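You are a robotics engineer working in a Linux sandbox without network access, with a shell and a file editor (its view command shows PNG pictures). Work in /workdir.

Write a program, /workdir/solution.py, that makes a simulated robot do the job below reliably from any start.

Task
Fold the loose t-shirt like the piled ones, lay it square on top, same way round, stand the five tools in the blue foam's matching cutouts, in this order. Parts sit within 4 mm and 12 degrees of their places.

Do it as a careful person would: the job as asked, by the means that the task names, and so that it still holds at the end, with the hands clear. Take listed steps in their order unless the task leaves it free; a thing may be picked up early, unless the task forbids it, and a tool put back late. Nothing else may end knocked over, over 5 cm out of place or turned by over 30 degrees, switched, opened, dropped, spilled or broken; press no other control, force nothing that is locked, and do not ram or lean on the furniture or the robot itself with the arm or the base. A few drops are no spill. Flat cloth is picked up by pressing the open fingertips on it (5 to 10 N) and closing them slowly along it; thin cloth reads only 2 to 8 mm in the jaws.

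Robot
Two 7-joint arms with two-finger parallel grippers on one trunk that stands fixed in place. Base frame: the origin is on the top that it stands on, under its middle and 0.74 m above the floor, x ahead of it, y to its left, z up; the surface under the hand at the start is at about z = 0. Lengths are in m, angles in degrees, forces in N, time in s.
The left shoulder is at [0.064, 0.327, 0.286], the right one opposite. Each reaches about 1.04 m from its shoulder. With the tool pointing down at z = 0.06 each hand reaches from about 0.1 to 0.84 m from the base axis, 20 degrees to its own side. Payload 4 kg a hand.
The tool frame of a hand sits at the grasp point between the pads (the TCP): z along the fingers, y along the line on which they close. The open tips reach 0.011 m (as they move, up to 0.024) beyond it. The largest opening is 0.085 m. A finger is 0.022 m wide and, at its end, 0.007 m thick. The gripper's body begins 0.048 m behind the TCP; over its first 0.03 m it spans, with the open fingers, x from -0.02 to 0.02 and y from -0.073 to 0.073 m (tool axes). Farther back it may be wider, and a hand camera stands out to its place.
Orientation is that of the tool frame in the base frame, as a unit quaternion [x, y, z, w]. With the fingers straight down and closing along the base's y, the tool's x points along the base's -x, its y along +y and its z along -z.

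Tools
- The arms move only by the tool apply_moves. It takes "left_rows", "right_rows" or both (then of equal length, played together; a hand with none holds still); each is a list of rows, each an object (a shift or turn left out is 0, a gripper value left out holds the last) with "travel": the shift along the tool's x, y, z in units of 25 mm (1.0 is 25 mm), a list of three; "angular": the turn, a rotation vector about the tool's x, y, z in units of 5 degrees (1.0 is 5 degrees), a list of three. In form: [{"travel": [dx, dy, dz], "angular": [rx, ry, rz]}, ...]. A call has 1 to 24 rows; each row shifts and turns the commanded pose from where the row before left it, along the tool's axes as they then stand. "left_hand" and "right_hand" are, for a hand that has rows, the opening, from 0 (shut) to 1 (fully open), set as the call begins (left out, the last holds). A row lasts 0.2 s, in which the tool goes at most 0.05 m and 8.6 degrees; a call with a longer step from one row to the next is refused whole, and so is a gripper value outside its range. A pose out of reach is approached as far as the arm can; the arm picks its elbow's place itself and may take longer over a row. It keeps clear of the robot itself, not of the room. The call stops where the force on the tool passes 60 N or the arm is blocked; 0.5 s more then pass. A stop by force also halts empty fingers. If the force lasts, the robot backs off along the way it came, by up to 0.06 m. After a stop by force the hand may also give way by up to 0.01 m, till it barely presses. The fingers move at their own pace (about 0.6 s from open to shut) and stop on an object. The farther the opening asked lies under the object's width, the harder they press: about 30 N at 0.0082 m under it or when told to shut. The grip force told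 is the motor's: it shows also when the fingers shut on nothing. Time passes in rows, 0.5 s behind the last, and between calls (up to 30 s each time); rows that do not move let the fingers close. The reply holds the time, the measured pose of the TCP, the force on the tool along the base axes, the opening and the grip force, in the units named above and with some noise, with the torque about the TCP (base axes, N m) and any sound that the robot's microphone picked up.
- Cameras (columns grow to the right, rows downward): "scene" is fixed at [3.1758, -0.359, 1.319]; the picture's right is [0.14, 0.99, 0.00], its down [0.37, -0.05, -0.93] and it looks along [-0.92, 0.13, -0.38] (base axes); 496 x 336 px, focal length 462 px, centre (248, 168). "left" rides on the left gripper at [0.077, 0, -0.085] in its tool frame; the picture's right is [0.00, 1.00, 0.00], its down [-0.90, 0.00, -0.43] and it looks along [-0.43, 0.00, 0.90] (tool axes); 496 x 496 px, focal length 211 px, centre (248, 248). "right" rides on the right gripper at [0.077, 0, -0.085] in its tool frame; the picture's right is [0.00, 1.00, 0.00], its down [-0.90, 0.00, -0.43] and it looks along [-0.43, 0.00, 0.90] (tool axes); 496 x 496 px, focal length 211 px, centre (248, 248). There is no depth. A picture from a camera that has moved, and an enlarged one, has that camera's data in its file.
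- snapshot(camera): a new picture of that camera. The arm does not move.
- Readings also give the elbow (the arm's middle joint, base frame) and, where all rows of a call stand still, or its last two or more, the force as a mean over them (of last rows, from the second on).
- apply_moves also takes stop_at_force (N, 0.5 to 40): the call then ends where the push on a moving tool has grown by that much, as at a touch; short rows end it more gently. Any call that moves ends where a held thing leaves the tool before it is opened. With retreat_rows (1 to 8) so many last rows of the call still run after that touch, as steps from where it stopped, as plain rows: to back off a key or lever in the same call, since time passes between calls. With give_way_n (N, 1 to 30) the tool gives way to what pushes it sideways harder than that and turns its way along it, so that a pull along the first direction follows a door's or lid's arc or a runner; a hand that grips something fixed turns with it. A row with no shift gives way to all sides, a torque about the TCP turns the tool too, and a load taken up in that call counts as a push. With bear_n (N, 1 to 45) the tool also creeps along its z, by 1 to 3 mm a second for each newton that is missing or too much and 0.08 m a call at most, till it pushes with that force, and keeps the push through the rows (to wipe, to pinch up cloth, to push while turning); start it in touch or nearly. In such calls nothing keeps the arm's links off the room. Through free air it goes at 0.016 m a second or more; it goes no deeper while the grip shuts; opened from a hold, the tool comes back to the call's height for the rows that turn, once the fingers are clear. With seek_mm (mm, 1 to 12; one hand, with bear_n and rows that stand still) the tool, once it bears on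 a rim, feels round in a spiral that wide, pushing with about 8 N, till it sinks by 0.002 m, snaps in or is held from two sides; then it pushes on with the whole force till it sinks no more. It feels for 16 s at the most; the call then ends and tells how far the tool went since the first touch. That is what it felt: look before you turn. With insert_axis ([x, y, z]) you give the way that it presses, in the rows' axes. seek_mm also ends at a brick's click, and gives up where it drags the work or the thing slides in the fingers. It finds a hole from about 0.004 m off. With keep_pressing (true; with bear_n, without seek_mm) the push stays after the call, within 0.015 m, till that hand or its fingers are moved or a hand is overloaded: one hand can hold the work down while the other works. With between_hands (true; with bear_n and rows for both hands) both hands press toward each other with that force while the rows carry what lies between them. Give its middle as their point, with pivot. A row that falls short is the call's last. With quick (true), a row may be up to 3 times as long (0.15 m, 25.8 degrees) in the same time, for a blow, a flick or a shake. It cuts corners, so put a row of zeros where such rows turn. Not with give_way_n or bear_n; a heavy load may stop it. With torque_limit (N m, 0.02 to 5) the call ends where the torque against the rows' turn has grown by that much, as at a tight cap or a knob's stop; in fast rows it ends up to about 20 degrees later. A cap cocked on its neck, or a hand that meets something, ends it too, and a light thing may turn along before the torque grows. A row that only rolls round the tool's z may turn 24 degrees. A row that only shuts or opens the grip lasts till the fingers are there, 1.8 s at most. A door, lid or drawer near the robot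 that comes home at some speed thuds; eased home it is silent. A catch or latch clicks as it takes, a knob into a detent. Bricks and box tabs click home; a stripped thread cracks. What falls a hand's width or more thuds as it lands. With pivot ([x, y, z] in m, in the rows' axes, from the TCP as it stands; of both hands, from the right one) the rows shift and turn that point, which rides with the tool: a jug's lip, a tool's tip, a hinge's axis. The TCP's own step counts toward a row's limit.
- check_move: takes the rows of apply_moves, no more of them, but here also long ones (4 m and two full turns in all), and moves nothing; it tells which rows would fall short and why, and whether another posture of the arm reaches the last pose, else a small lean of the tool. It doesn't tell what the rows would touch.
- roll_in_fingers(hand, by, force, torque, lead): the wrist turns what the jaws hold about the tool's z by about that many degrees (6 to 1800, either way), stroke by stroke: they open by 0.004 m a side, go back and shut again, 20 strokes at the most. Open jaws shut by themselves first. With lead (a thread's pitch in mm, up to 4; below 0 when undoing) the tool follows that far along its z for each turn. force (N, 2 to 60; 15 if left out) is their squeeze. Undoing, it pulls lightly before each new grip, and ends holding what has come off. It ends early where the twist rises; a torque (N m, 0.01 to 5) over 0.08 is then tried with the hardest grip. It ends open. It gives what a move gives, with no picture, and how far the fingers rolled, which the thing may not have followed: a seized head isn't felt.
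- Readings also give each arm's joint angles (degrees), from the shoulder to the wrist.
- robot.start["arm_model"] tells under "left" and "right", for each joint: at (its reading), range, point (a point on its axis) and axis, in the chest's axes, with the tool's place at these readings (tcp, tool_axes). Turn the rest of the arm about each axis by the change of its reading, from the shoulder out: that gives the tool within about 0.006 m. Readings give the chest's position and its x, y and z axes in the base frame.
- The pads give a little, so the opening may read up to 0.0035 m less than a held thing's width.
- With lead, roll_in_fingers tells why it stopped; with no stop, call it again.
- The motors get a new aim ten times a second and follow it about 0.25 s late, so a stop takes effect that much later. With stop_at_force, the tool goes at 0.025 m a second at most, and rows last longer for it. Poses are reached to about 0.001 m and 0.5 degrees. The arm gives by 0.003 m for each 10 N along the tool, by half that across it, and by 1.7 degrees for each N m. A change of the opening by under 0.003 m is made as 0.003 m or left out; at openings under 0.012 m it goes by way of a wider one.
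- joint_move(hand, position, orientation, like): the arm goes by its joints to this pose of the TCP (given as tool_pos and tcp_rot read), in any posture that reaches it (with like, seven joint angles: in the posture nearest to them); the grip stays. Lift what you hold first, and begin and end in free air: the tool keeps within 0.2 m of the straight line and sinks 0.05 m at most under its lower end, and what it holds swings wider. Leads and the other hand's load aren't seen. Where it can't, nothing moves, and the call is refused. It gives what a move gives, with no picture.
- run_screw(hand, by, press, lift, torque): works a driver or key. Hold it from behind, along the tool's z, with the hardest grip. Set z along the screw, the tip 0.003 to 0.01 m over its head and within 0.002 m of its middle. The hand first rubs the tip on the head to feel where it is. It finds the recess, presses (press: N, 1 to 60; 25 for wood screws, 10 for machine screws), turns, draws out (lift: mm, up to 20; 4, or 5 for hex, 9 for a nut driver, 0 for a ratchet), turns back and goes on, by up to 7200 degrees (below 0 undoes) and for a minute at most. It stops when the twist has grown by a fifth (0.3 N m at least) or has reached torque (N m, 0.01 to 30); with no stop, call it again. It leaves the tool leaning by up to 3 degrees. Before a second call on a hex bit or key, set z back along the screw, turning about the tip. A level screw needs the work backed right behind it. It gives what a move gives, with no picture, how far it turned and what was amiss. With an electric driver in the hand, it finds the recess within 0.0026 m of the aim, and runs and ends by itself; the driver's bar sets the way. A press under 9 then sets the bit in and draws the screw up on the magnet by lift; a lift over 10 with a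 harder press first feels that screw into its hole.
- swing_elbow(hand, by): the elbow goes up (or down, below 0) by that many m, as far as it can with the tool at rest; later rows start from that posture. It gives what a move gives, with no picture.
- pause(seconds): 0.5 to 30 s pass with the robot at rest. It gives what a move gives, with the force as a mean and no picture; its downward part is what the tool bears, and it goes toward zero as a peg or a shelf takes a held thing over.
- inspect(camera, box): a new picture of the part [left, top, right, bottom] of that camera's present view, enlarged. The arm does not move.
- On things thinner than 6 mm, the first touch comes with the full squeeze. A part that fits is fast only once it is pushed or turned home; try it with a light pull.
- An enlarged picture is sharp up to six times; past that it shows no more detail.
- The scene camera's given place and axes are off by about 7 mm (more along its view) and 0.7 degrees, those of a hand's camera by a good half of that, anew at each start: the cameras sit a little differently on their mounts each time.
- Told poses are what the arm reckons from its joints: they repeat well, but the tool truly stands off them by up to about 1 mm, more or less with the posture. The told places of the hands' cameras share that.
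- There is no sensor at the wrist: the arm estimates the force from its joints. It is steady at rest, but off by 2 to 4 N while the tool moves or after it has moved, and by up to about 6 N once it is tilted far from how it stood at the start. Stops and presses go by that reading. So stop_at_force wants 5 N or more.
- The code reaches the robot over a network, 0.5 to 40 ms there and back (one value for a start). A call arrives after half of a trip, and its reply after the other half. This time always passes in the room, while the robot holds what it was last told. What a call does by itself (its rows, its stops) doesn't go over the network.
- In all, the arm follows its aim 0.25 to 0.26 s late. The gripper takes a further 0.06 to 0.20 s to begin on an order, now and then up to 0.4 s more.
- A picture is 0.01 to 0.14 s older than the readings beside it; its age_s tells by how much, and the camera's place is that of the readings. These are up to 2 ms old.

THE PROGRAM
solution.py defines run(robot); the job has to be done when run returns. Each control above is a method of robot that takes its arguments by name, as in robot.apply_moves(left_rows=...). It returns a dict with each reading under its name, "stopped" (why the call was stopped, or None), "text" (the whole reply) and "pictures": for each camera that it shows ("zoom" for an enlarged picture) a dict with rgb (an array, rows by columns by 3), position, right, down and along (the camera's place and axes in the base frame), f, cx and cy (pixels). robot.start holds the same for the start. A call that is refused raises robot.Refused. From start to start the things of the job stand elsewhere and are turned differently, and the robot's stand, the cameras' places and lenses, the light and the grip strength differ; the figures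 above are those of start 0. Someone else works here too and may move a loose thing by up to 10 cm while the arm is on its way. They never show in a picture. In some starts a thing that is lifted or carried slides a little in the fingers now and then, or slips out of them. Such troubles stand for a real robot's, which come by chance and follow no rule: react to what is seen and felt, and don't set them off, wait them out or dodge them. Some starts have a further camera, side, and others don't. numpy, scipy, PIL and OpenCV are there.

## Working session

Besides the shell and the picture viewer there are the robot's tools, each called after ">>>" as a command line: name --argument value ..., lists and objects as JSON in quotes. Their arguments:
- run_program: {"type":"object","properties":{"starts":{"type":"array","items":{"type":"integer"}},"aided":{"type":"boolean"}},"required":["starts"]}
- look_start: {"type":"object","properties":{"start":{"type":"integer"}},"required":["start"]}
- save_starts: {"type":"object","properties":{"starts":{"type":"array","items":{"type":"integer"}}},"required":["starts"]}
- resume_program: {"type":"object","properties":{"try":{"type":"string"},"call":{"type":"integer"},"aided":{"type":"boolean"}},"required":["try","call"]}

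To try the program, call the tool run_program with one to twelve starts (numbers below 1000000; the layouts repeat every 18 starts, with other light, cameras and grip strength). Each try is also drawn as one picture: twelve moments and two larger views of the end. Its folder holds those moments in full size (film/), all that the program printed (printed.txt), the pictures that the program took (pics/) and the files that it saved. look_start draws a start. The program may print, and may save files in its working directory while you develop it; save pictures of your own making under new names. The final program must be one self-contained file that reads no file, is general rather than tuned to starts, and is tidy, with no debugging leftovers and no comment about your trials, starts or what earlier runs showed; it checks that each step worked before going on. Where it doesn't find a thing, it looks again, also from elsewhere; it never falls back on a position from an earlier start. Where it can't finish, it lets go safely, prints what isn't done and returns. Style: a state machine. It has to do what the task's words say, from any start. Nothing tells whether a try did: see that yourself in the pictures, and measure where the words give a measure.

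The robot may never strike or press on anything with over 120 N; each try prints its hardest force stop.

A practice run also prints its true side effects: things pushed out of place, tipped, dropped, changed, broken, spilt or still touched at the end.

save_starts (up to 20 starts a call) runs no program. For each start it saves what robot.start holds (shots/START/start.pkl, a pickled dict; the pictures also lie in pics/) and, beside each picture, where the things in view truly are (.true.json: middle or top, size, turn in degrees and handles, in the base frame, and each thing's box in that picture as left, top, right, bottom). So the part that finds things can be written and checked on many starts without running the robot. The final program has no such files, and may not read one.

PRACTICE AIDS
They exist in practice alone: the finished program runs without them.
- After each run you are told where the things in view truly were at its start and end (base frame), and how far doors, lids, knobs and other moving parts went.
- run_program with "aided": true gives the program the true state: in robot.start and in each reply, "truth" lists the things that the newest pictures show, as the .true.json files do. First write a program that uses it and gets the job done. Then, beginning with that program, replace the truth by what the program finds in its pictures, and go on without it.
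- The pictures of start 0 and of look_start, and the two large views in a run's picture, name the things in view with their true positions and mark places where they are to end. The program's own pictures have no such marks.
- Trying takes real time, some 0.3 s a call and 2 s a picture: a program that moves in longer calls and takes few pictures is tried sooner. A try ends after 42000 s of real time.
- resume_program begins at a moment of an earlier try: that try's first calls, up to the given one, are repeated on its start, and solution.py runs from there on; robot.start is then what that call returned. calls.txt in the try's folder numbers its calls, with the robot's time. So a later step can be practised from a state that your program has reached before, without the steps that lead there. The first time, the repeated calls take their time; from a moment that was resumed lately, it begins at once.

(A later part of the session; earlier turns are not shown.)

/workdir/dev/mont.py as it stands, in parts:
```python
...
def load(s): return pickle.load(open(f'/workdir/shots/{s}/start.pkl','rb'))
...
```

View /workdir/v/m0.png

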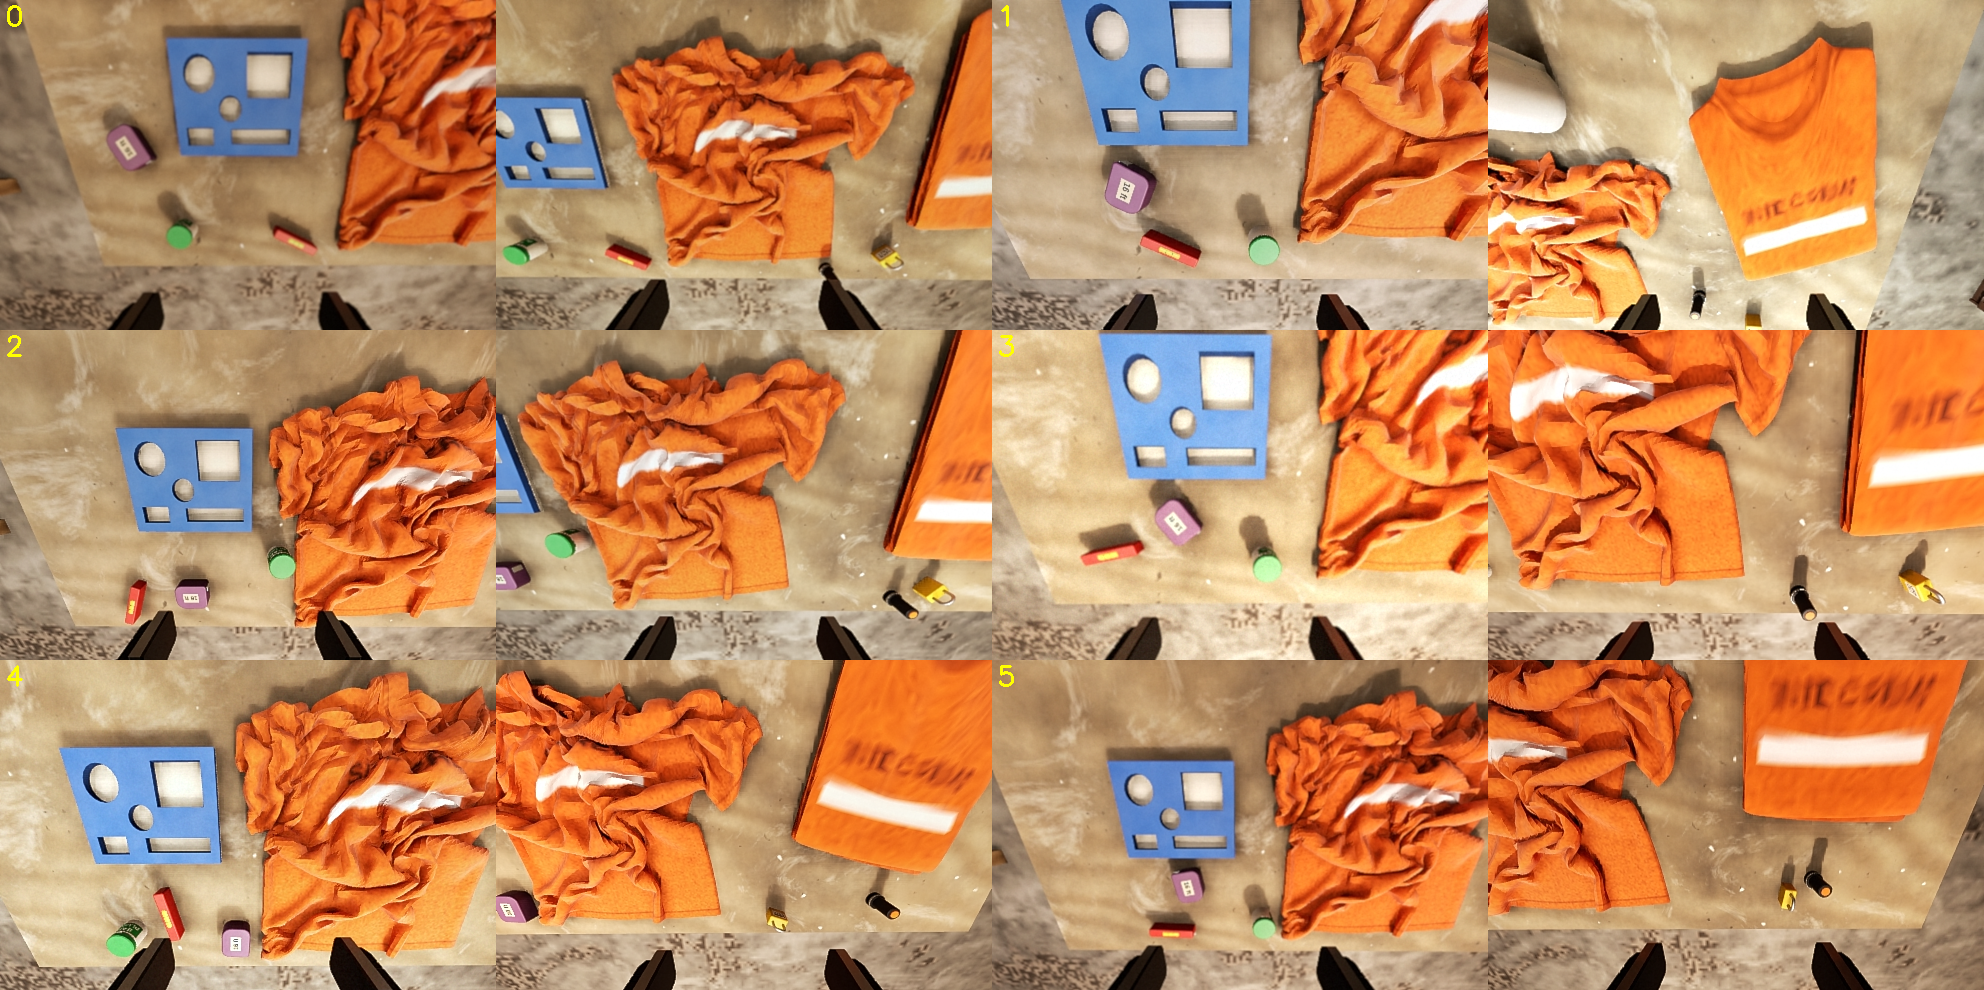

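View /workdir/v/m1.png

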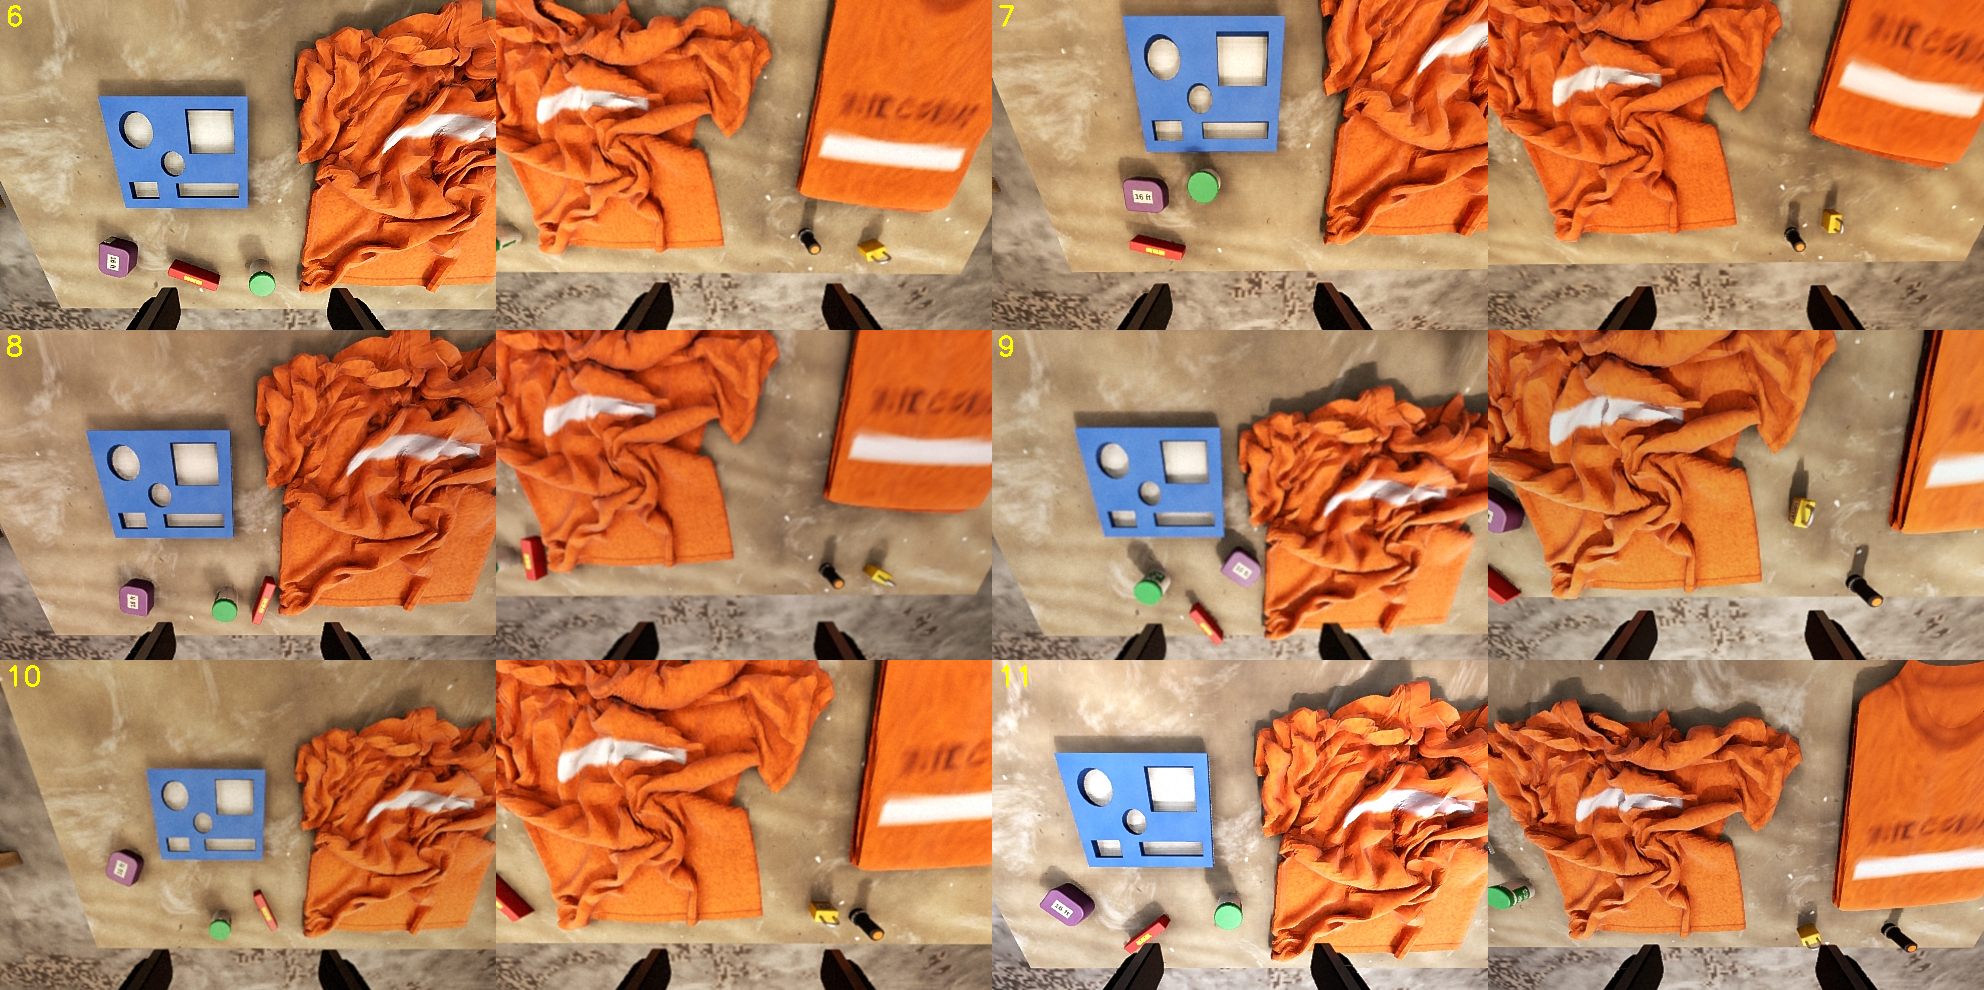

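View /workdir/v/m2.png

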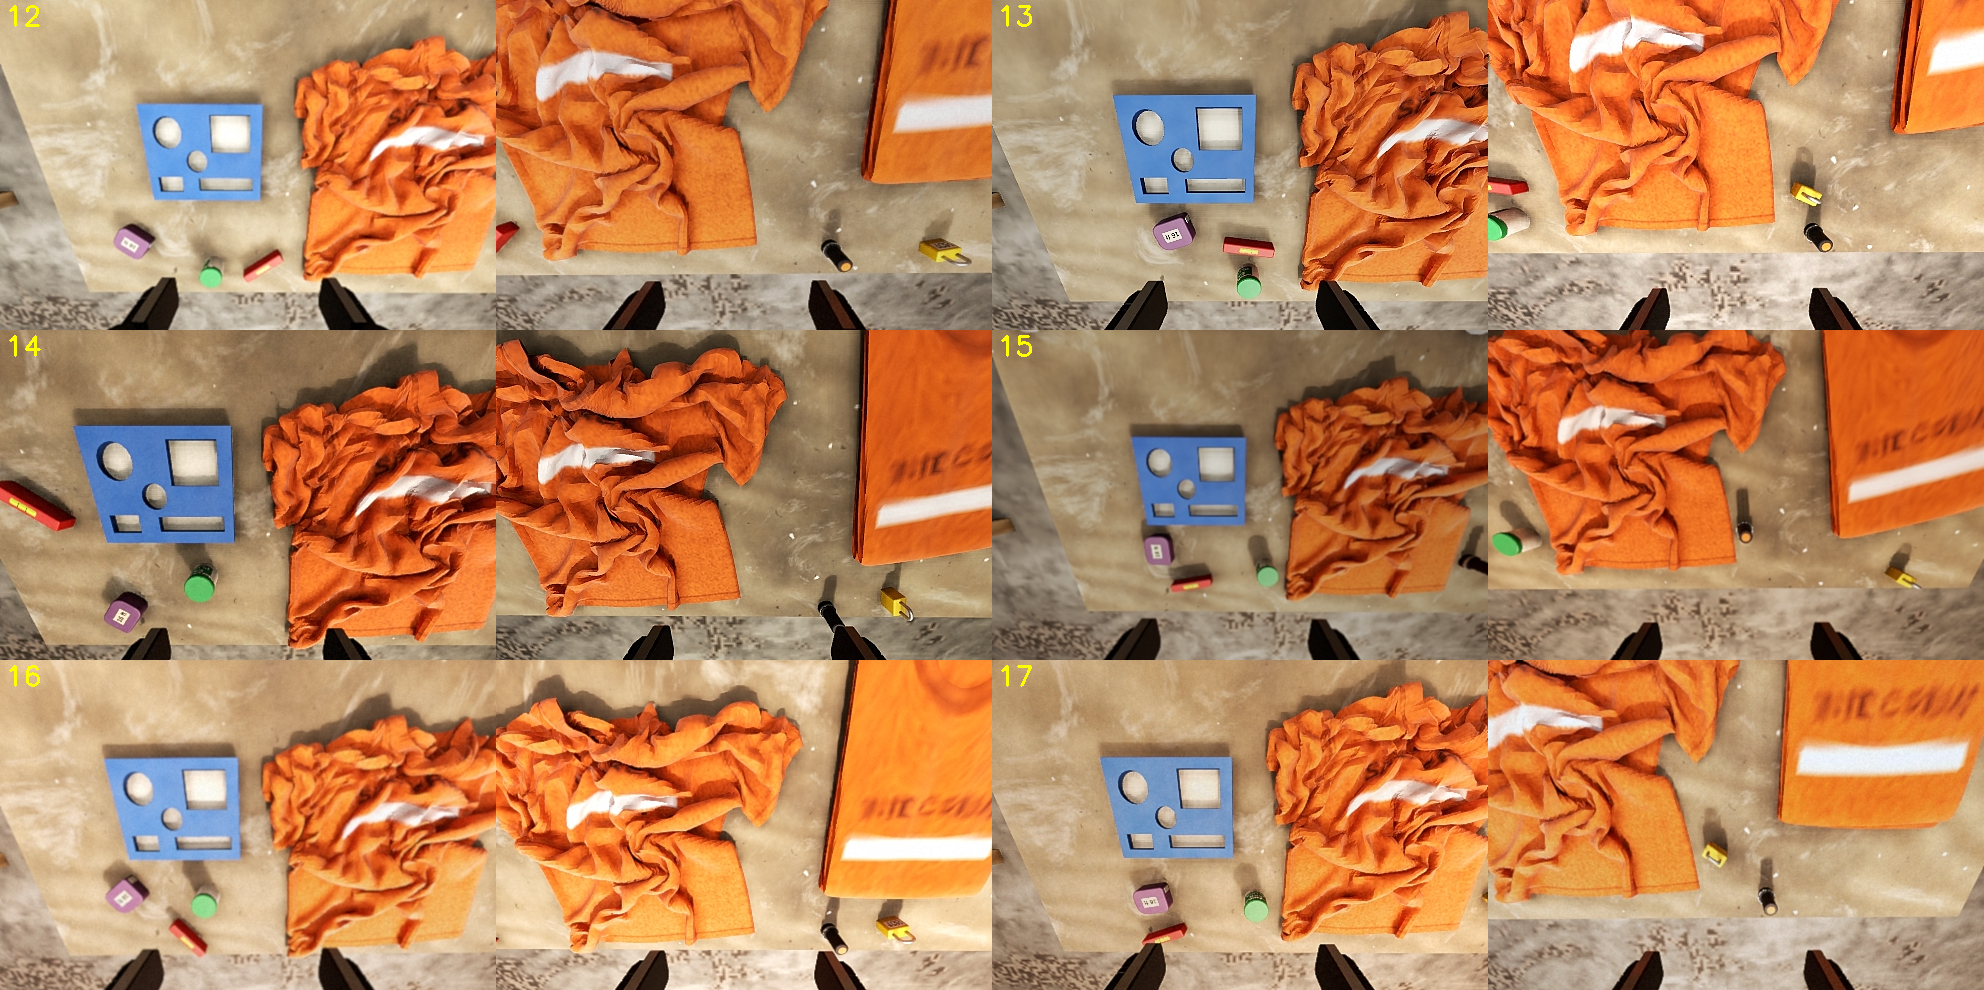

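View /workdir/runs/002_start1/pics/000_side.png

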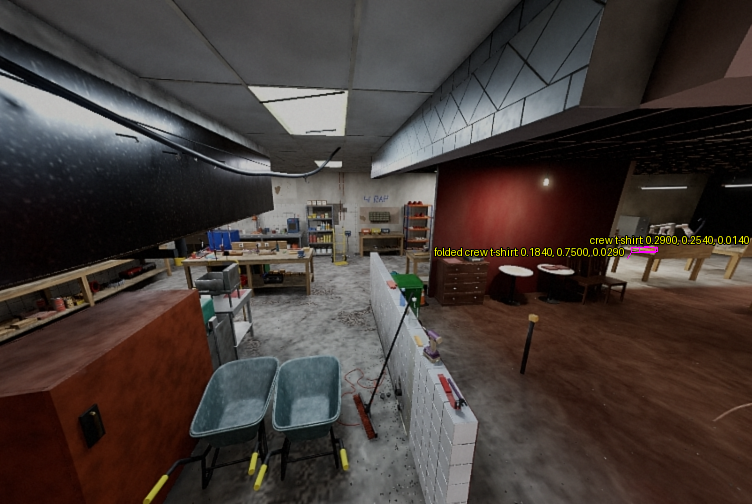

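```bash
cd /workdir; cat shots/1/pics/000_side.json; echo; cat shots/3/pics/000_side.json; echo; for s in 0 1 2 3 4 5; do cat shots/$s/pics/000_scene.json; echo;  cat shots/$s/pics/000_left.json; echo; done
python3 - <<'E'
import pickle,numpy as np,cv2
ims=[]
for s in range(18):
    d=pickle.load(open(f'/workdir/shots/{s}/start.pkl','rb'))
    print(s,d['left_tool_pos'],d['left_joint angles'],d['right_tool_pos'],d['right_joint angles'],d['chest position'])
    if s<6: ims.append(d['pictures']['scene']['rgb'])
print([i.shape for i in ims])
m=np.vstack([np.hstack(ims[:3]),np.hstack(ims[3:])])
cv2.imwrite('v/scenes.png',m[...,::-1])
E
```

```text
{"position": [-5.1328, 8.8142, 1.5685], "right": [-0.1103, -0.9939, 0.0], "down": [-0.2547, 0.0283, -0.9666], "along": [0.9607, -0.1067, -0.2563], "f": 235.4, "cx": 364.9, "cy": 249.8, "fy": 235.3, "dist": [-0.0268, 0.0209, 0.001, 0.0009, 0], "model": "radial", "age_s": 0.099}
{"position": [3.2575, -0.9604, 1.4935], "right": [0.3726, 0.928, 0.0], "down": [0.3711, -0.149, -0.9166], "along": [-0.8506, 0.3415, -0.3999], "f": 667.4, "cx": 364.9, "cy": 249.8, "fy": 667.1, "dist": [-0.0268, 0.0209, 0.001, 0.0009, 0], "model": "radial", "age_s": 0.04}
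{"position": [3.1758, -0.359, 1.319], "right": [0.1445, 0.9895, 0.0], "down": [0.3723, -0.0544, -0.9265], "along": [-0.9168, 0.1339, -0.3762], "f": 461.6, "cx": 248.0, "cy": 168.0, "age_s": 0.064}
{"position": [0.3036, 0.2559, 0.4379], "right": [0.0021, 1.0, 0.0008], "down": [0.9033, -0.0023, 0.429], "along": [0.429, -0.0002, -0.9033], "f": 210.6, "cx": 248.0, "cy": 248.0, "age_s": 0.037}
{"position": [2.7113, -0.3627, 1.5665], "right": [0.2173, 0.9761, 0.0], "down": [0.4919, -0.1095, -0.8637], "along": [-0.8431, 0.1877, -0.504], "f": 461.6, "cx": 248.0, "cy": 168.0, "age_s": 0.122}
{"position": [0.1306, 0.6486, 0.4123], "right": [-0.0008, 1.0, 0.0005], "down": [0.9022, 0.0004, 0.4314], "along": [0.4314, 0.0008, -0.9022], "f": 210.6, "cx": 248.0, "cy": 248.0, "age_s": 0.032}
{"position": [-0.0893, 0.0202, 0.8051], "right": [0.2743, -0.9616, 0.0], "down": [-0.8134, -0.2321, -0.5334], "along": [0.5129, 0.1463, -0.8459], "f": 209.9, "cx": 248.0, "cy": 168.0, "age_s": 0.116}
{"position": [0.3311, 0.3605, 0.3998], "right": [-0.0005, 1.0, -0.0002], "down": [0.9023, 0.0005, 0.4311], "along": [0.4311, -0.0, -0.9023], "f": 210.6, "cx": 248.0, "cy": 248.0, "age_s": 0.111}
{"position": [2.9974, -0.2734, 1.3482], "right": [0.1796, 0.9837, 0.0], "down": [0.4014, -0.0733, -0.9129], "along": [-0.8981, 0.164, -0.4081], "f": 461.6, "cx": 248.0, "cy": 168.0, "age_s": 0.054}
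{"position": [0.3618, 0.4491, 0.3489], "right": [-0.0038, 1.0, -0.0015], "down": [0.9009, 0.004, 0.434], "along": [0.434, 0.0003, -0.9009], "f": 210.6, "cx": 248.0, "cy": 248.0, "age_s": 0.022}
{"position": [2.9173, -1.0515, 1.5198], "right": [0.436, 0.8999, 0.0], "down": [0.3949, -0.1914, -0.8986], "along": [-0.8086, 0.3918, -0.4388], "f": 461.6, "cx": 248.0, "cy": 168.0, "age_s": 0.107}
{"position": [0.3369, 0.4858, 0.4159], "right": [-0.003, 1.0, -0.0004], "down": [0.9032, 0.0028, 0.4293], "along": [0.4293, 0.0009, -0.9032], "f": 210.6, "cx": 248.0, "cy": 248.0, "age_s": 0.098}
{"position": [-5.3759, 9.1191, 1.5331], "right": [-0.1858, -0.9826, 0.0], "down": [-0.235, 0.0444, -0.971], "along": [0.9541, -0.1804, -0.2391], "f": 176.3, "cx": 248.0, "cy": 168.0, "age_s": 0.06}
{"position": [0.358, 0.5987, 0.3955], "right": [-0.0005, 1.0, 0.0008], "down": [0.9029, 0.0001, 0.4297], "along": [0.4297, 0.0009, -0.9029], "f": 210.6, "cx": 248.0, "cy": 248.0, "age_s": 0.027}
0 [0.3806, 0.257, 0.3529] [124.2, -32.8, 73.1, 97.1, 31.3, 93.0, 127.7] [0.4499, -0.0955, 0.3171] [14.8, 22.1, -24.3, 79.1, 9.0, 80.7, 141.0] [0.0, -0.0001, 0.2858]
1 [0.2085, 0.6476, 0.3272] [-44.3, 5.6, 23.4, 97.2, -2.3, 77.6, -111.9] [0.4591, -0.021, 0.2454] [31.5, 29.9, -10.0, 78.5, 5.2, 72.0, 138.2] [0.0002, 0.0, 0.2857]
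2 [0.407, 0.3609, 0.315] [115.0, -44.1, 71.5, 100.2, 41.6, 95.1, 134.5] [0.3759, -0.0177, 0.2836] [41.5, 19.9, -4.5, 86.6, 1.7, 73.5, 133.8] [-0.0001, -0.0, 0.2858]
3 [0.4387, 0.4487, 0.2642] [28.9, 22.2, 64.8, 99.3, -21.3, 71.9, -139.2] [0.4573, -0.0487, 0.2623] [22.3, 27.8, -20.5, 80.2, 9.8, 73.7, 136.6] [0.0, 0.0001, 0.2857]
4 [0.4149, 0.4849, 0.3308] [26.5, 17.2, 67.4, 91.6, -16.0, 81.9, -137.7] [0.3749, 0.0345, 0.2586] [48.7, 25.6, -0.3, 82.3, 0.1, 71.9, 130.9] [0.0001, 0.0, 0.2857]
5 [0.4356, 0.5998, 0.3107] [-16.3, 22.4, 29.7, 80.0, -11.0, 80.4, -134.1] [0.3758, 0.0018, 0.3165] [48.6, 20.5, 3.5, 79.3, -1.2, 80.1, 134.8] [0.0, 0.0002, 0.2857]
6 [0.4126, 0.5098, 0.3272] [1.1, 12.9, 36.1, 90.1, -7.7, 79.4, -144.3] [0.3763, -0.0054, 0.2593] [43.7, 22.1, -2.7, 87.8, 1.1, 70.1, 133.4] [0.0001, -0.0001, 0.2857]
7 [0.4317, 0.4541, 0.3506] [27.8, 15.6, 61.9, 87.8, -13.8, 84.8, -145.6] [0.4559, -0.0637, 0.2714] [19.4, 26.4, -22.5, 81.0, 10.2, 74.5, 137.4] [0.0, -0.0, 0.2858]
8 [0.4311, 0.4641, 0.3432] [24.1, 15.6, 58.6, 88.4, -13.4, 83.4, -144.9] [0.376, 0.0142, 0.2705] [47.2, 23.4, -0.1, 83.7, 0.1, 73.0, 132.7] [0.0001, -0.0, 0.2858]
9 [0.4635, 0.387, 0.2684] [29.1, 19.8, 50.9, 96.6, -16.1, 71.4, -154.7] [0.3759, 0.0162, 0.2739] [47.1, 23.4, -0.5, 83.0, 0.2, 73.6, 132.4] [-0.0002, -0.0001, 0.286]
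10 [0.4257, 0.4277, 0.2776] [32.2, 16.9, 61.6, 100.6, -15.7, 71.7, -146.7] [0.3742, -0.0385, 0.334] [37.6, 16.5, -6.9, 82.1, 2.0, 81.5, 135.5] [-0.0, 0.0, 0.2857]
11 [0.3756, 0.4462, 0.3223] [52.2, 14.1, 89.7, 101.1, -14.4, 79.1, -139.6] [0.3749, 0.0294, 0.2564] [48.6, 25.3, 0.0, 83.3, 0.0, 71.4, 131.4] [-0.0001, -0.0001, 0.2856]
12 [0.4488, 0.4331, 0.2667] [27.5, 20.9, 58.6, 98.0, -18.8, 71.6, -144.5] [0.3749, -0.0312, 0.3066] [39.5, 17.9, -5.2, 85.1, 1.6, 77.1, 135.1] [0.0001, 0.0001, 0.2859]
13 [0.4894, 0.3915, 0.2891] [26.6, 22.7, 50.8, 89.1, -17.9, 76.8, -153.7] [0.3744, -0.03, 0.2752] [41.3, 19.0, -3.0, 89.4, 1.0, 71.7, 135.6] [0.0001, -0.0002, 0.2858]
14 [0.4116, 0.4734, 0.292] [10.8, 12.5, 41.1, 98.0, -8.5, 72.8, -147.9] [0.3762, 0.0104, 0.249] [44.9, 24.1, -3.1, 86.8, 1.3, 69.2, 131.9] [0.0001, 0.0001, 0.286]
15 [0.4483, 0.4603, 0.3488] [23.0, 18.1, 58.4, 84.8, -15.4, 85.5, -144.7] [0.3756, -0.0216, 0.3537] [43.3, 17.7, -1.2, 76.6, 0.4, 85.7, 135.5] [0.0, 0.0001, 0.2857]
16 [0.4, 0.4372, 0.2933] [31.3, 10.9, 58.9, 102.0, -9.8, 72.5, -150.0] [0.3758, -0.0013, 0.303] [46.4, 20.7, 0.7, 81.6, -0.3, 77.8, 134.4] [-0.0001, 0.0002, 0.2858]
17 [0.4749, 0.5295, 0.3026] [0.9, 24.0, 41.0, 81.7, -15.8, 80.1, -139.7] [0.3763, 0.0037, 0.3036] [45.7, 21.2, -0.8, 80.8, 0.1, 78.0, 133.4] [0.0, -0.0001, 0.2858]
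[(336, 496, 3), (336, 496, 3), (336, 496, 3), (336, 496, 3), (336, 496, 3), (336, 496, 3)]
```

View /workdir/v/scenes.png

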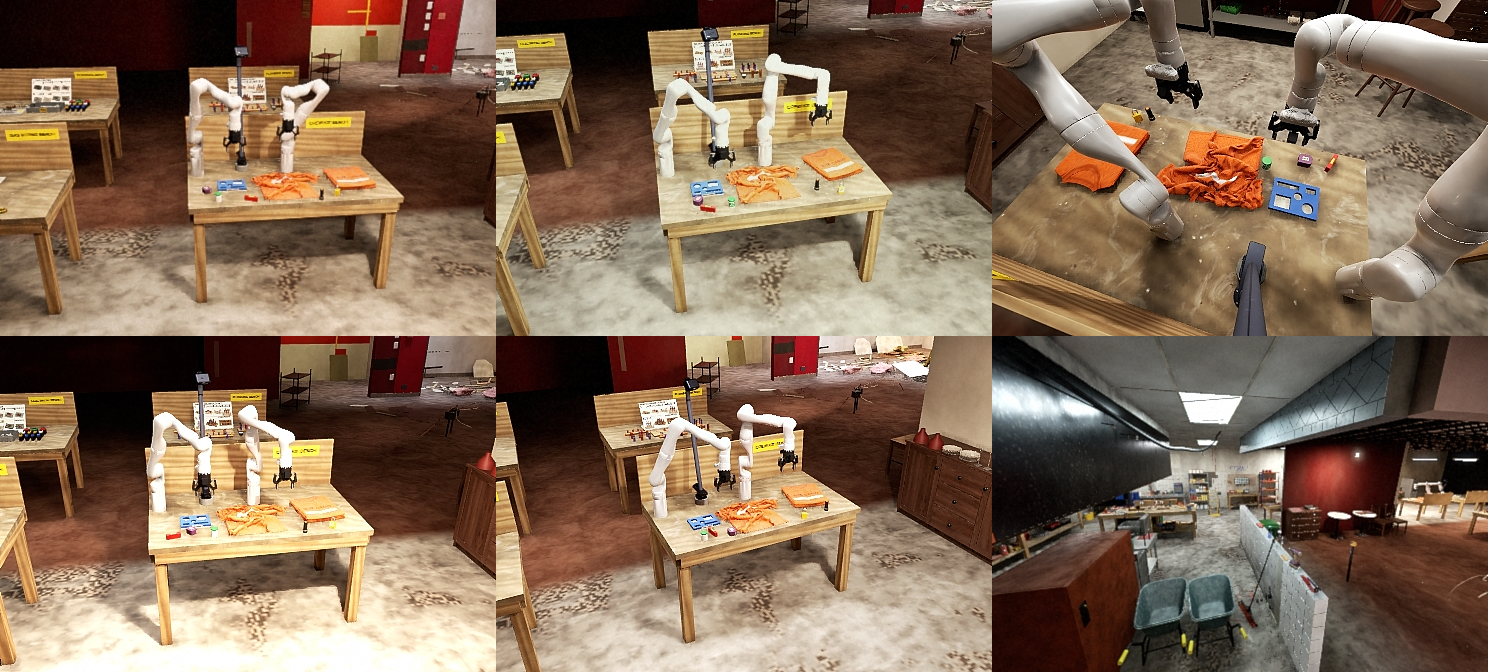

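```bash
cd /workdir; cat > dev/lib0.py <<'E'
import time, pickle
import numpy as np, cv2
from scipy.spatial.transform import Rotation as Rot, Slerp
np.set_printoptions(precision=4, suppress=True, linewidth=160)
DOWN = np.diag([-1., 1., -1.])
def Rz(d): return Rot.from_euler('z', d, degrees=True).as_matrix()
def Ry(d): return Rot.from_euler('y', d, degrees=True).as_matrix()
def Rx(d): return Rot.from_euler('x', d, degrees=True).as_matrix()
def down(yaw=0.): return Rz(yaw) @ DOWN
def A(*v): return np.array(v, float)
class Bot:
    def __init__(s, robot):
        s.r = robot; s.last = robot.start; s.n = 0; s.t0=time.time(); s.truth=None
    def pos(s, h): return np.array(s.last[h + '_tool_pos'], float)
    def rot(s, h): return Rot.from_quat(s.last[h + '_tcp_rot']).as_matrix()
    def gap(s, h): return s.last[h + '_finger_gap']
    def force(s, h): return np.array(s.last[h + '_contact_force'])
    def note(s, rep, tag=''):
        if 'left_tool_pos' in rep: s.last = rep
        s.n += 1
        if rep.get('truth'): s.truth = rep['truth']
        if rep.get('stopped'): print('  STOPPED', tag, rep['stopped'])
        return rep
    def show(s, tag=''):
        L=s.last
        print(f"[{s.n}] {tag} t={L['t']} real={time.time()-s.t0:.0f}")
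        for h in ('left','right'):
            print('    ',h[0],s.pos(h),'gap',s.gap(h),'F',s.force(h),'gf',L[h+'_gripper_force'],'q',L[h+'_joint angles'])
    def rows(s, h, poses):
        p, R = s.pos(h), s.rot(h); out = []
        for q, Q in poses:
            out.append({'travel': (R.T @ (q - p) / .025).tolist(),
                        'angular': (Rot.from_matrix(R.T @ Q).as_rotvec(degrees=True) / 5).tolist()})
            p, R = q, Q
        return out
    def path(s, way, step=.04, turn=8., hands=None, hold=0, **kw):
        """way: list of dict hand->(pos,R or None)"""
        hs = sorted({h for w in way for h in w})
        cur = {h: (s.pos(h), s.rot(h)) for h in hs}; P = {h: [] for h in hs}
        for w in way:
            tgt = {}
            for h in hs:
                g = w.get(h, cur[h]); tgt[h] = (cur[h][0] if g[0] is None else np.array(g[0], float), cur[h][1] if g[1] is None else g[1])
            st=w.get('step',step) if False else step
            n = max(1, *[int(np.ceil(max(np.linalg.norm(tgt[h][0] - cur[h][0]) / st, np.degrees(Rot.from_matrix(cur[h][1].T @ tgt[h][1]).magnitude()) / turn)-1e-6)) for h in hs])
            for h in hs:
                rv = Rot.from_matrix(cur[h][1].T @ tgt[h][1]).as_rotvec()
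                for k in range(1, n + 1):
                    P[h].append((cur[h][0] + (tgt[h][0] - cur[h][0]) * k / n, cur[h][1] @ Rot.from_rotvec(rv * k / n).as_matrix()))
            cur = tgt
        for h in hs: P[h] += [P[h][-1]] * hold
        N = len(P[hs[0]])
        for i in range(0, N, 24):
            a = {h + '_rows': s.rows(h, P[h][i:i + 24]) for h in hs}
            if hands and i == 0: a.update({h + '_hand': v for h, v in hands.items()})
            rep = s.note(s.r.apply_moves(**a, **kw))
            if rep.get('stopped'): break
        return rep
    def go(s, left=None, right=None, **kw):
        return s.path([{h: v for h, v in (('left', left), ('right', right)) if v is not None}], **kw)
    def grip(s, n=1, **kw):
        hs = {h: kw.pop(h) for h in ('left', 'right') if h in kw}
        a = {h + '_rows': [{'travel': [0, 0, 0]}] * n for h in hs}; a.update({h + '_hand': v for h, v in hs.items()})
        return s.note(s.r.apply_moves(**a, **kw))
    def snap(s, cam, name=None):
        rep = s.note(s.r.snapshot(camera=cam)); p = rep['pictures'][cam]
        if name: save(name, p)
        return p
    def zoom(s, cam, box, name=None):
        rep = s.note(s.r.inspect(camera=cam, box=[int(b) for b in box])); p = rep['pictures']['zoom']
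        if name: save(name, p)
        return p
    def shirt(s):
        for t in s.truth or []:
            if t['name']=='crew t-shirt': print('   SHIRT',{k:v for k,v in t.items() if k not in('box','name')})
def save(name, p):
    pickle.dump({k:p[k] for k in p}, open(name + '.pkl', 'wb')); cv2.imwrite(name + '.png', np.asarray(p['rgb'])[..., ::-1])
E
cat > dev/e1.py <<'E'
def run(robot):
    b = Bot(robot); b.show('start')
    print([k for k in dir(robot) if not k.startswith('_')])
    rep=b.go(left=(A(.40,.30,.45),down()), right=(A(.40,-.15,.45),down())); b.show('up'); print(rep['text']); print(rep.keys(), rep.get('pictures',{}).keys())
    b.snap('left','a_l'); b.show('snap'); b.snap('right','a_r'); b.shirt(); print(b.truth)
    b.go(left=(A(.30,.75,.45),down()), right=(A(.2,-.05,.45),down())); b.show()
    b.snap('left','b_l'); b.snap('right','b_r'); print(b.truth)
    b.go(left=(A(.30,.75,.25),Ry(25)@down()), right=(A(.35,.25,.25),Ry(25)@down())); b.show()
    b.snap('left','c_l'); b.snap('right','c_r')
    p=b.zoom('right',[100,100,400,400],'c_rz'); print({k:(v if k!='rgb' else v.shape) for k,v in p.items()}); b.show()
    p=b.zoom('scene',[170,120,420,230],'c_sz'); print({k:(v if k!='rgb' else v.shape) for k,v in p.items()}); b.show()
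E
cat dev/lib0.py dev/e1.py > solution.py
```

```text
(no output)
```

>>> run_program --starts '[0]' --aided true

```text
start 0: the program ran to its end; ended at 5 s after 11 calls; force stops 0; side effects: none; picture: runs/003_start0/film.png
truly, at the start (base frame, m): crew t-shirt middle [0.321, 0.264, 0.014], its own corners (two of the hem, then the upper outer ends) [[0.545, 0.089, 0.002], [0.534, 0.462, 0.002], [0.201, 0.527, 0.009], [0.228, 0.046, 0.002]], the middle of its top edge [0.18, 0.267, 0.002], 43% lying open; earplug jar middle [0.512, -0.211, 0.029], turned -73.0 degrees; pocket tape middle [0.372, -0.279, 0.017], turned -153.0 degrees; pocket level middle [0.533, 0.0, 0.017], turned -116.0 degrees; lockout padlock middle [0.523, 0.572, 0.038], turned -47.0 degrees; penlight middle [0.568, 0.453, 0.036], turned -56.0 degrees; tool foam middle [0.31, -0.105, 0.011], turned 90.0 degrees
truly, at the end (base frame, m): crew t-shirt middle [0.321, 0.264, 0.014], its own corners (two of the hem, then the upper outer ends) [[0.545, 0.089, 0.002], [0.534, 0.462, 0.002], [0.201, 0.527, 0.009], [0.228, 0.046, 0.002]], the middle of its top edge [0.18, 0.267, 0.002], 43% lying open; earplug jar middle [0.512, -0.211, 0.029], turned -73.0 degrees; pocket tape middle [0.372, -0.279, 0.017], turned -153.0 degrees; pocket level middle [0.533, 0.0, 0.017], turned -116.0 degrees; lockout padlock middle [0.523, 0.572, 0.038], turned -47.0 degrees; penlight middle [0.568, 0.453, 0.036], turned -56.0 degrees; tool foam middle [0.31, -0.105, 0.011], turned 90.0 degrees; folded crew t-shirt middle [0.273, 0.726, 0.029], turned 94.0 degrees
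1. ] gf 0.0 q [19.7, 2.9, -32.2, 77.7, 1.6, 99.8, 128.4]
[{'name': 'crew t-shirt', 'centre': [0.321, 0.264, 0.014], 'corners': [[0.201, 0.527, 0.009], [0.205, 0.045, 0.006], [0.555, 0.094, 0.021], [0.534, 0.462, 0.002]], 'top_z': 0.057, 'own_corners': [[0.545, 0.089, 0.002], [0.534, 0.462, 0.002], [0.201, 0.527, 0.009], [0.228, 0.046, 0.002]], 'lies_open': 0.43, 'neck': [0.18, 0.267, 0.002]}, {'name': 'earplug jar', 'centre': [0.512, -0.211, 0.029], 'size': [0.044, 0.044, 0.057], 'yaw': -73.0, 'tilt': 0, 'foot_top_z': [0.0, 0.057]}, {'name': 'pocket tape', 'centre': [0.372, -0.279, 0.017], 'size': [0.06, 0.05, 0.034], 'yaw': -153.0, 'tilt': 0, 'foot_top_z': [0.0, 0.034]}, {'name': 'pocket level', 'centre': [0.533, 0.0, 0.017], 'size': [0.09, 0.018, 0.034], 'yaw': -116.0, 'tilt': 0, 'foot_top_z': [0.0, 0.034]}, {'name': 'lockout padlock', 'centre': [0.523, 0.572, 0.038], 'size': [0.038, 0.022, 0.076], 'yaw': -47.0, 'tilt': 0, 'foot_top_z': [0.0, 0.076]}, {'name': 'penlight', 'centre': [0.568, 0.453, 0.036], 'size': [0.031, 0.031, 0.072], 'yaw': -56.0, 'tilt': 0, 'foot_top_z': [0.0, 0.072]}, {'name': 'tool foam', 'centre': [0.31, -0.105, 0.011], 'size': [0.19, 0.144, 0.022], 'yaw': 90.0, 'tilt': 0, 'foot_top_z': [0.0, 0.022]}]
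[7]  t=4.8 real=17
     l [0.3364 0.5836 0.4343] gap 0.0853 F [0.3 0.4 0.3] gf 0.2 q [88.9, -42.0, 68.6, 74.3, 43.9, 117.2, 175.7]
     r [ 0.2747 -0.0489  0.4294] gap 0.0853 F [-1.9  0.1 -0.2] gf 0.1 q [23.2, 9.0, -34.0, 75.9, 3.1, 98.0, 123.5]
{'position': array([ 0.2005, -0.0491,  0.5163]), 'right': array([ 0.0015,  1.    , -0.0006]), 'down': array([ 0.9198, -0.0011,  0.3925]), 'along': array([ 0.3925, -0.0012, -0.9198]), 'f': 348.2, 'cx': 244.7, 'cy': 244.7, 'age_s': 0.048, 'rgb': (496, 496, 3)}
[10]  t=4.8 real=19
     l [0.3364 0.5836 0.4343] gap 0.0853 F [0.3 0.4 0.3] gf 0.2 q [88.9, -42.0, 68.6, 74.3, 43.9, 117.2, 175.7]
     r [ 0.2747 -0.0489  0.4294] gap 0.0853 F [-1.9  0.1 -0.2] gf 0.1 q [23.2, 9.0, -34.0, 75.9, 3.1, 98.0, 123.5]
{'position': array([ 3.1758, -0.359 ,  1.319 ]), 'right': array([0.1445, 0.9895, 0.    ]), 'down': array([ 0.3723, -0.0544, -0.9265]), 'along': array([-0.9168,  0.1339, -0.3762]), 'f': 915.8, 'cx': 154.8, 'cy': 154.1, 'age_s': 0.065, 'rgb': (336, 496, 3)}
[11]  t=4.8 real=21
     l [0.3364 0.5836 0.4343] gap 0.0853 F [0.3 0.4 0.3] gf 0.2 q [88.9, -42.0, 68.6, 74.3, 43.9, 117.2, 175.7]
     r [ 0.2747 -0.0489  0.4294] gap 0.0853 F [-1.9  0.1 -0.2] gf 0.1 q [23.2, 9.0, -34.0, 75.9, 3.1, 98.0, 123.5]
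```

```bash
cd /workdir; ls -R runs/003_start0; cut -c1-400 runs/003_start0/printed.txt; cat runs/003_start0/calls.txt | cut -c1-300; ls
```

```text
runs/003_start0:
a_l.pkl
a_l.png
a_r.pkl
a_r.png
b_l.pkl
b_l.png
b_r.pkl
b_r.png
c_l.pkl
c_l.png
c_r.pkl
c_r.png
c_rz.pkl
c_rz.png
c_sz.pkl
c_sz.png
calls.txt
film
film.png
pics
printed.txt
solution.py

runs/003_start0/film:
00_0s.png
01_0s.png
02_0s.png
03_0s.png
04_0s.png
05_0s.png
06_5s.png
07_5s.png
08_5s.png
09_5s.png
10_5s.png
11_5s.png

runs/003_start0/pics:
000_left.json
000_left.png
000_right.json
000_right.png
000_scene.json
000_scene.png
002_left.json
002_left.png
003_right.json
003_right.png
005_left.json
005_left.png
006_right.json
006_right.png
008_left.json
008_left.png
009_right.json
009_right.png
010_zoom.json
010_zoom.png
011_zoom.json
011_zoom.png
[0] start t=0.0 real=0
     l [0.3806 0.257  0.3529] gap 0.0853 F [0. 0. 0.] gf 0.1 q [124.2, -32.8, 73.1, 97.1, 31.3, 93.0, 127.7]
     r [ 0.4499 -0.0955  0.3171] gap 0.0853 F [0. 0. 0.] gf 0.1 q [14.8, 22.1, -24.3, 79.1, 9.0, 80.7, 141.0]
['Refused', 'start']
[1] up t=1.5 real=4
     l [0.3997 0.3    0.4499] gap 0.0853 F [ 0.9 -0.3 -1.2] gf 0.1 q [123.8, -31.7, 71.7, 77.4, 32.0, 110.3, 137.3]
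     r [ 0.3994 -0.1505  0.4498] gap 0.0853 F [-1.  -0.5 -0.6] gf 0.0 q [9.2, 11.7, -24.9, 68.2, 5.0, 101.0, 147.4]
t: 1.5
left_tool_pos: [0.3997, 0.3, 0.4499]
left_tcp_rot: [0.001, 1.0, -0.001, -0.001]
left_contact_force: [0.9, -0.3, -1.2]
left_ft_torque: [0.05, 0.0, 0.08]
left_finger_gap: 0.0853
left_gripper_force: 0.1
left_joint angles: [123.8, -31.7, 71.7, 77.4, 32.0, 110.3, 137.3]
left_elbow: [0.1879, 0.504, 0.6471]
right_tool_pos: [0.3994, -0.1505, 0.4498]
right_tcp_rot: [0.0, 1.0, 0.001, 0.001]
right_contact_force: [-1.0, -0.5, -0.6]
right_ft_torque: [0.02, 0.05, -0.16]
right_finger_gap: 0.0853
right_gripper_force: 0.0
right_joint angles: [9.2, 11.7, -24.9, 68.2, 5.0, 101.0, 147.4]
right_elbow: [0.143, -0.3231, 0.6981]
left joints allow a turn about the tool's z of: [50.0, -350.0]
right joints allow a turn about the tool's z of: [330.0, -30.0]
chest position: [0.0, -0.0001, 0.2858]
chest axes: [[1.0, 0.0, 0.0], [0.0, 1.0, 0.0], [0.0, 0.0, 1.0]]
dict_keys(['stopped', 'text', 't', 'left_tool_pos', 'left_tcp_rot', 'left_contact_force', 'left_ft_torque', 'left_finger_gap', 'left_gripper_force', 'left_joint angles', 'left_elbow', 'right_tool_pos', 'right_tcp_rot', 'right_contact_force', 'right_ft_torque', 'right_finger_gap', 'right_gripper_force', 'right_joint angles', 'right_elbow', "left joints allow a turn about the tool's z of", "right jo
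[2] snap t=1.5 real=5
     l [0.3997 0.3    0.4499] gap 0.0853 F [ 0.9 -0.3 -1.2] gf 0.1 q [123.8, -31.7, 71.7, 77.4, 32.0, 110.3, 137.3]
     r [ 0.3994 -0.1505  0.4498] gap 0.0853 F [-1.  -0.5 -0.6] gf 0.0 q [9.2, 11.7, -24.9, 68.2, 5.0, 101.0, 147.4]
   SHIRT {'centre': [0.321, 0.264, 0.014], 'corners': [[0.201, 0.527, 0.009], [0.205, 0.045, 0.006], [0.555, 0.094, 0.021], [0.534, 0.462, 0.002]], 'top_z': 0.057, 'own_corners': [[0.545, 0.089, 0.002], [0.534, 0.462, 0.002], [0.201, 0.527, 0.009], [0.228, 0.046, 0.002]], 'lies_open': 0.43, 'neck': [0.18, 0.267, 0.002]}
[{'name': 'crew t-shirt', 'centre': [0.321, 0.264, 0.014], 'corners': [[0.201, 0.527, 0.009], [0.205, 0.045, 0.006], [0.555, 0.094, 0.021], [0.534, 0.462, 0.002]], 'top_z': 0.057, 'own_corners': [[0.545, 0.089, 0.002], [0.534, 0.462, 0.002], [0.201, 0.527, 0.009], [0.228, 0.046, 0.002]], 'lies_open': 0.43, 'neck': [0.18, 0.267, 0.002]}, {'name': 'earplug jar', 'centre': [0.512, -0.211, 0.029], 'si
[4]  t=3.8 real=12
     l [0.3382 0.5743 0.4495] gap 0.0853 F [ 0.1 -0.7 -0.8] gf 0.2 q [88.4, -40.6, 67.1, 72.9, 42.7, 117.5, 175.4]
     r [ 0.2666 -0.083   0.4506] gap 0.0853 F [-1.2  1.2  1. ] gf 0.0 q [19.7, 2.9, -32.2, 77.7, 1.6, 99.8, 128.4]
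[{'name': 'crew t-shirt', 'centre': [0.321, 0.264, 0.014], 'corners': [[0.201, 0.527, 0.009], [0.205, 0.045, 0.006], [0.555, 0.094, 0.021], [0.534, 0.462, 0.002]], 'top_z': 0.057, 'own_corners': [[0.545, 0.089, 0.002], [0.534, 0.462, 0.002], [0.201, 0.527, 0.009], [0.228, 0.046, 0.002]], 'lies_open': 0.43, 'neck': [0.18, 0.267, 0.002]}, {'name': 'earplug jar', 'centre': [0.512, -0.211, 0.029], 'si
[7]  t=4.8 real=17
     l [0.3364 0.5836 0.4343] gap 0.0853 F [0.3 0.4 0.3] gf 0.2 q [88.9, -42.0, 68.6, 74.3, 43.9, 117.2, 175.7]
     r [ 0.2747 -0.0489  0.4294] gap 0.0853 F [-1.9  0.1 -0.2] gf 0.1 q [23.2, 9.0, -34.0, 75.9, 3.1, 98.0, 123.5]
{'position': array([ 0.2005, -0.0491,  0.5163]), 'right': array([ 0.0015,  1.    , -0.0006]), 'down': array([ 0.9198, -0.0011,  0.3925]), 'along': array([ 0.3925, -0.0012, -0.9198]), 'f': 348.2, 'cx': 244.7, 'cy': 244.7, 'age_s': 0.048, 'rgb': (496, 496, 3)}
[10]  t=4.8 real=19
     l [0.3364 0.5836 0.4343] gap 0.0853 F [0.3 0.4 0.3] gf 0.2 q [88.9, -42.0, 68.6, 74.3, 43.9, 117.2, 175.7]
     r [ 0.2747 -0.0489  0.4294] gap 0.0853 F [-1.9  0.1 -0.2] gf 0.1 q [23.2, 9.0, -34.0, 75.9, 3.1, 98.0, 123.5]
{'position': array([ 3.1758, -0.359 ,  1.319 ]), 'right': array([0.1445, 0.9895, 0.    ]), 'down': array([ 0.3723, -0.0544, -0.9265]), 'along': array([-0.9168,  0.1339, -0.3762]), 'f': 915.8, 'cx': 154.8, 'cy': 154.1, 'age_s': 0.065, 'rgb': (336, 496, 3)}
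[11]  t=4.8 real=21
     l [0.3364 0.5836 0.4343] gap 0.0853 F [0.3 0.4 0.3] gf 0.2 q [88.9, -42.0, 68.6, 74.3, 43.9, 117.2, 175.7]
     r [ 0.2747 -0.0489  0.4294] gap 0.0853 F [-1.9  0.1 -0.2] gf 0.1 q [23.2, 9.0, -34.0, 75.9, 3.1, 98.0, 123.5]
1 1.5 s apply_moves
2 1.5 s snapshot
3 1.6 s snapshot
4 3.8 s apply_moves
5 3.9 s snapshot
6 3.9 s snapshot
7 4.8 s apply_moves
8 4.8 s snapshot
9 4.8 s snapshot
10 4.9 s inspect
11 4.9 s inspect
dev
pics
runs
shots
solution.py
start0
v
```

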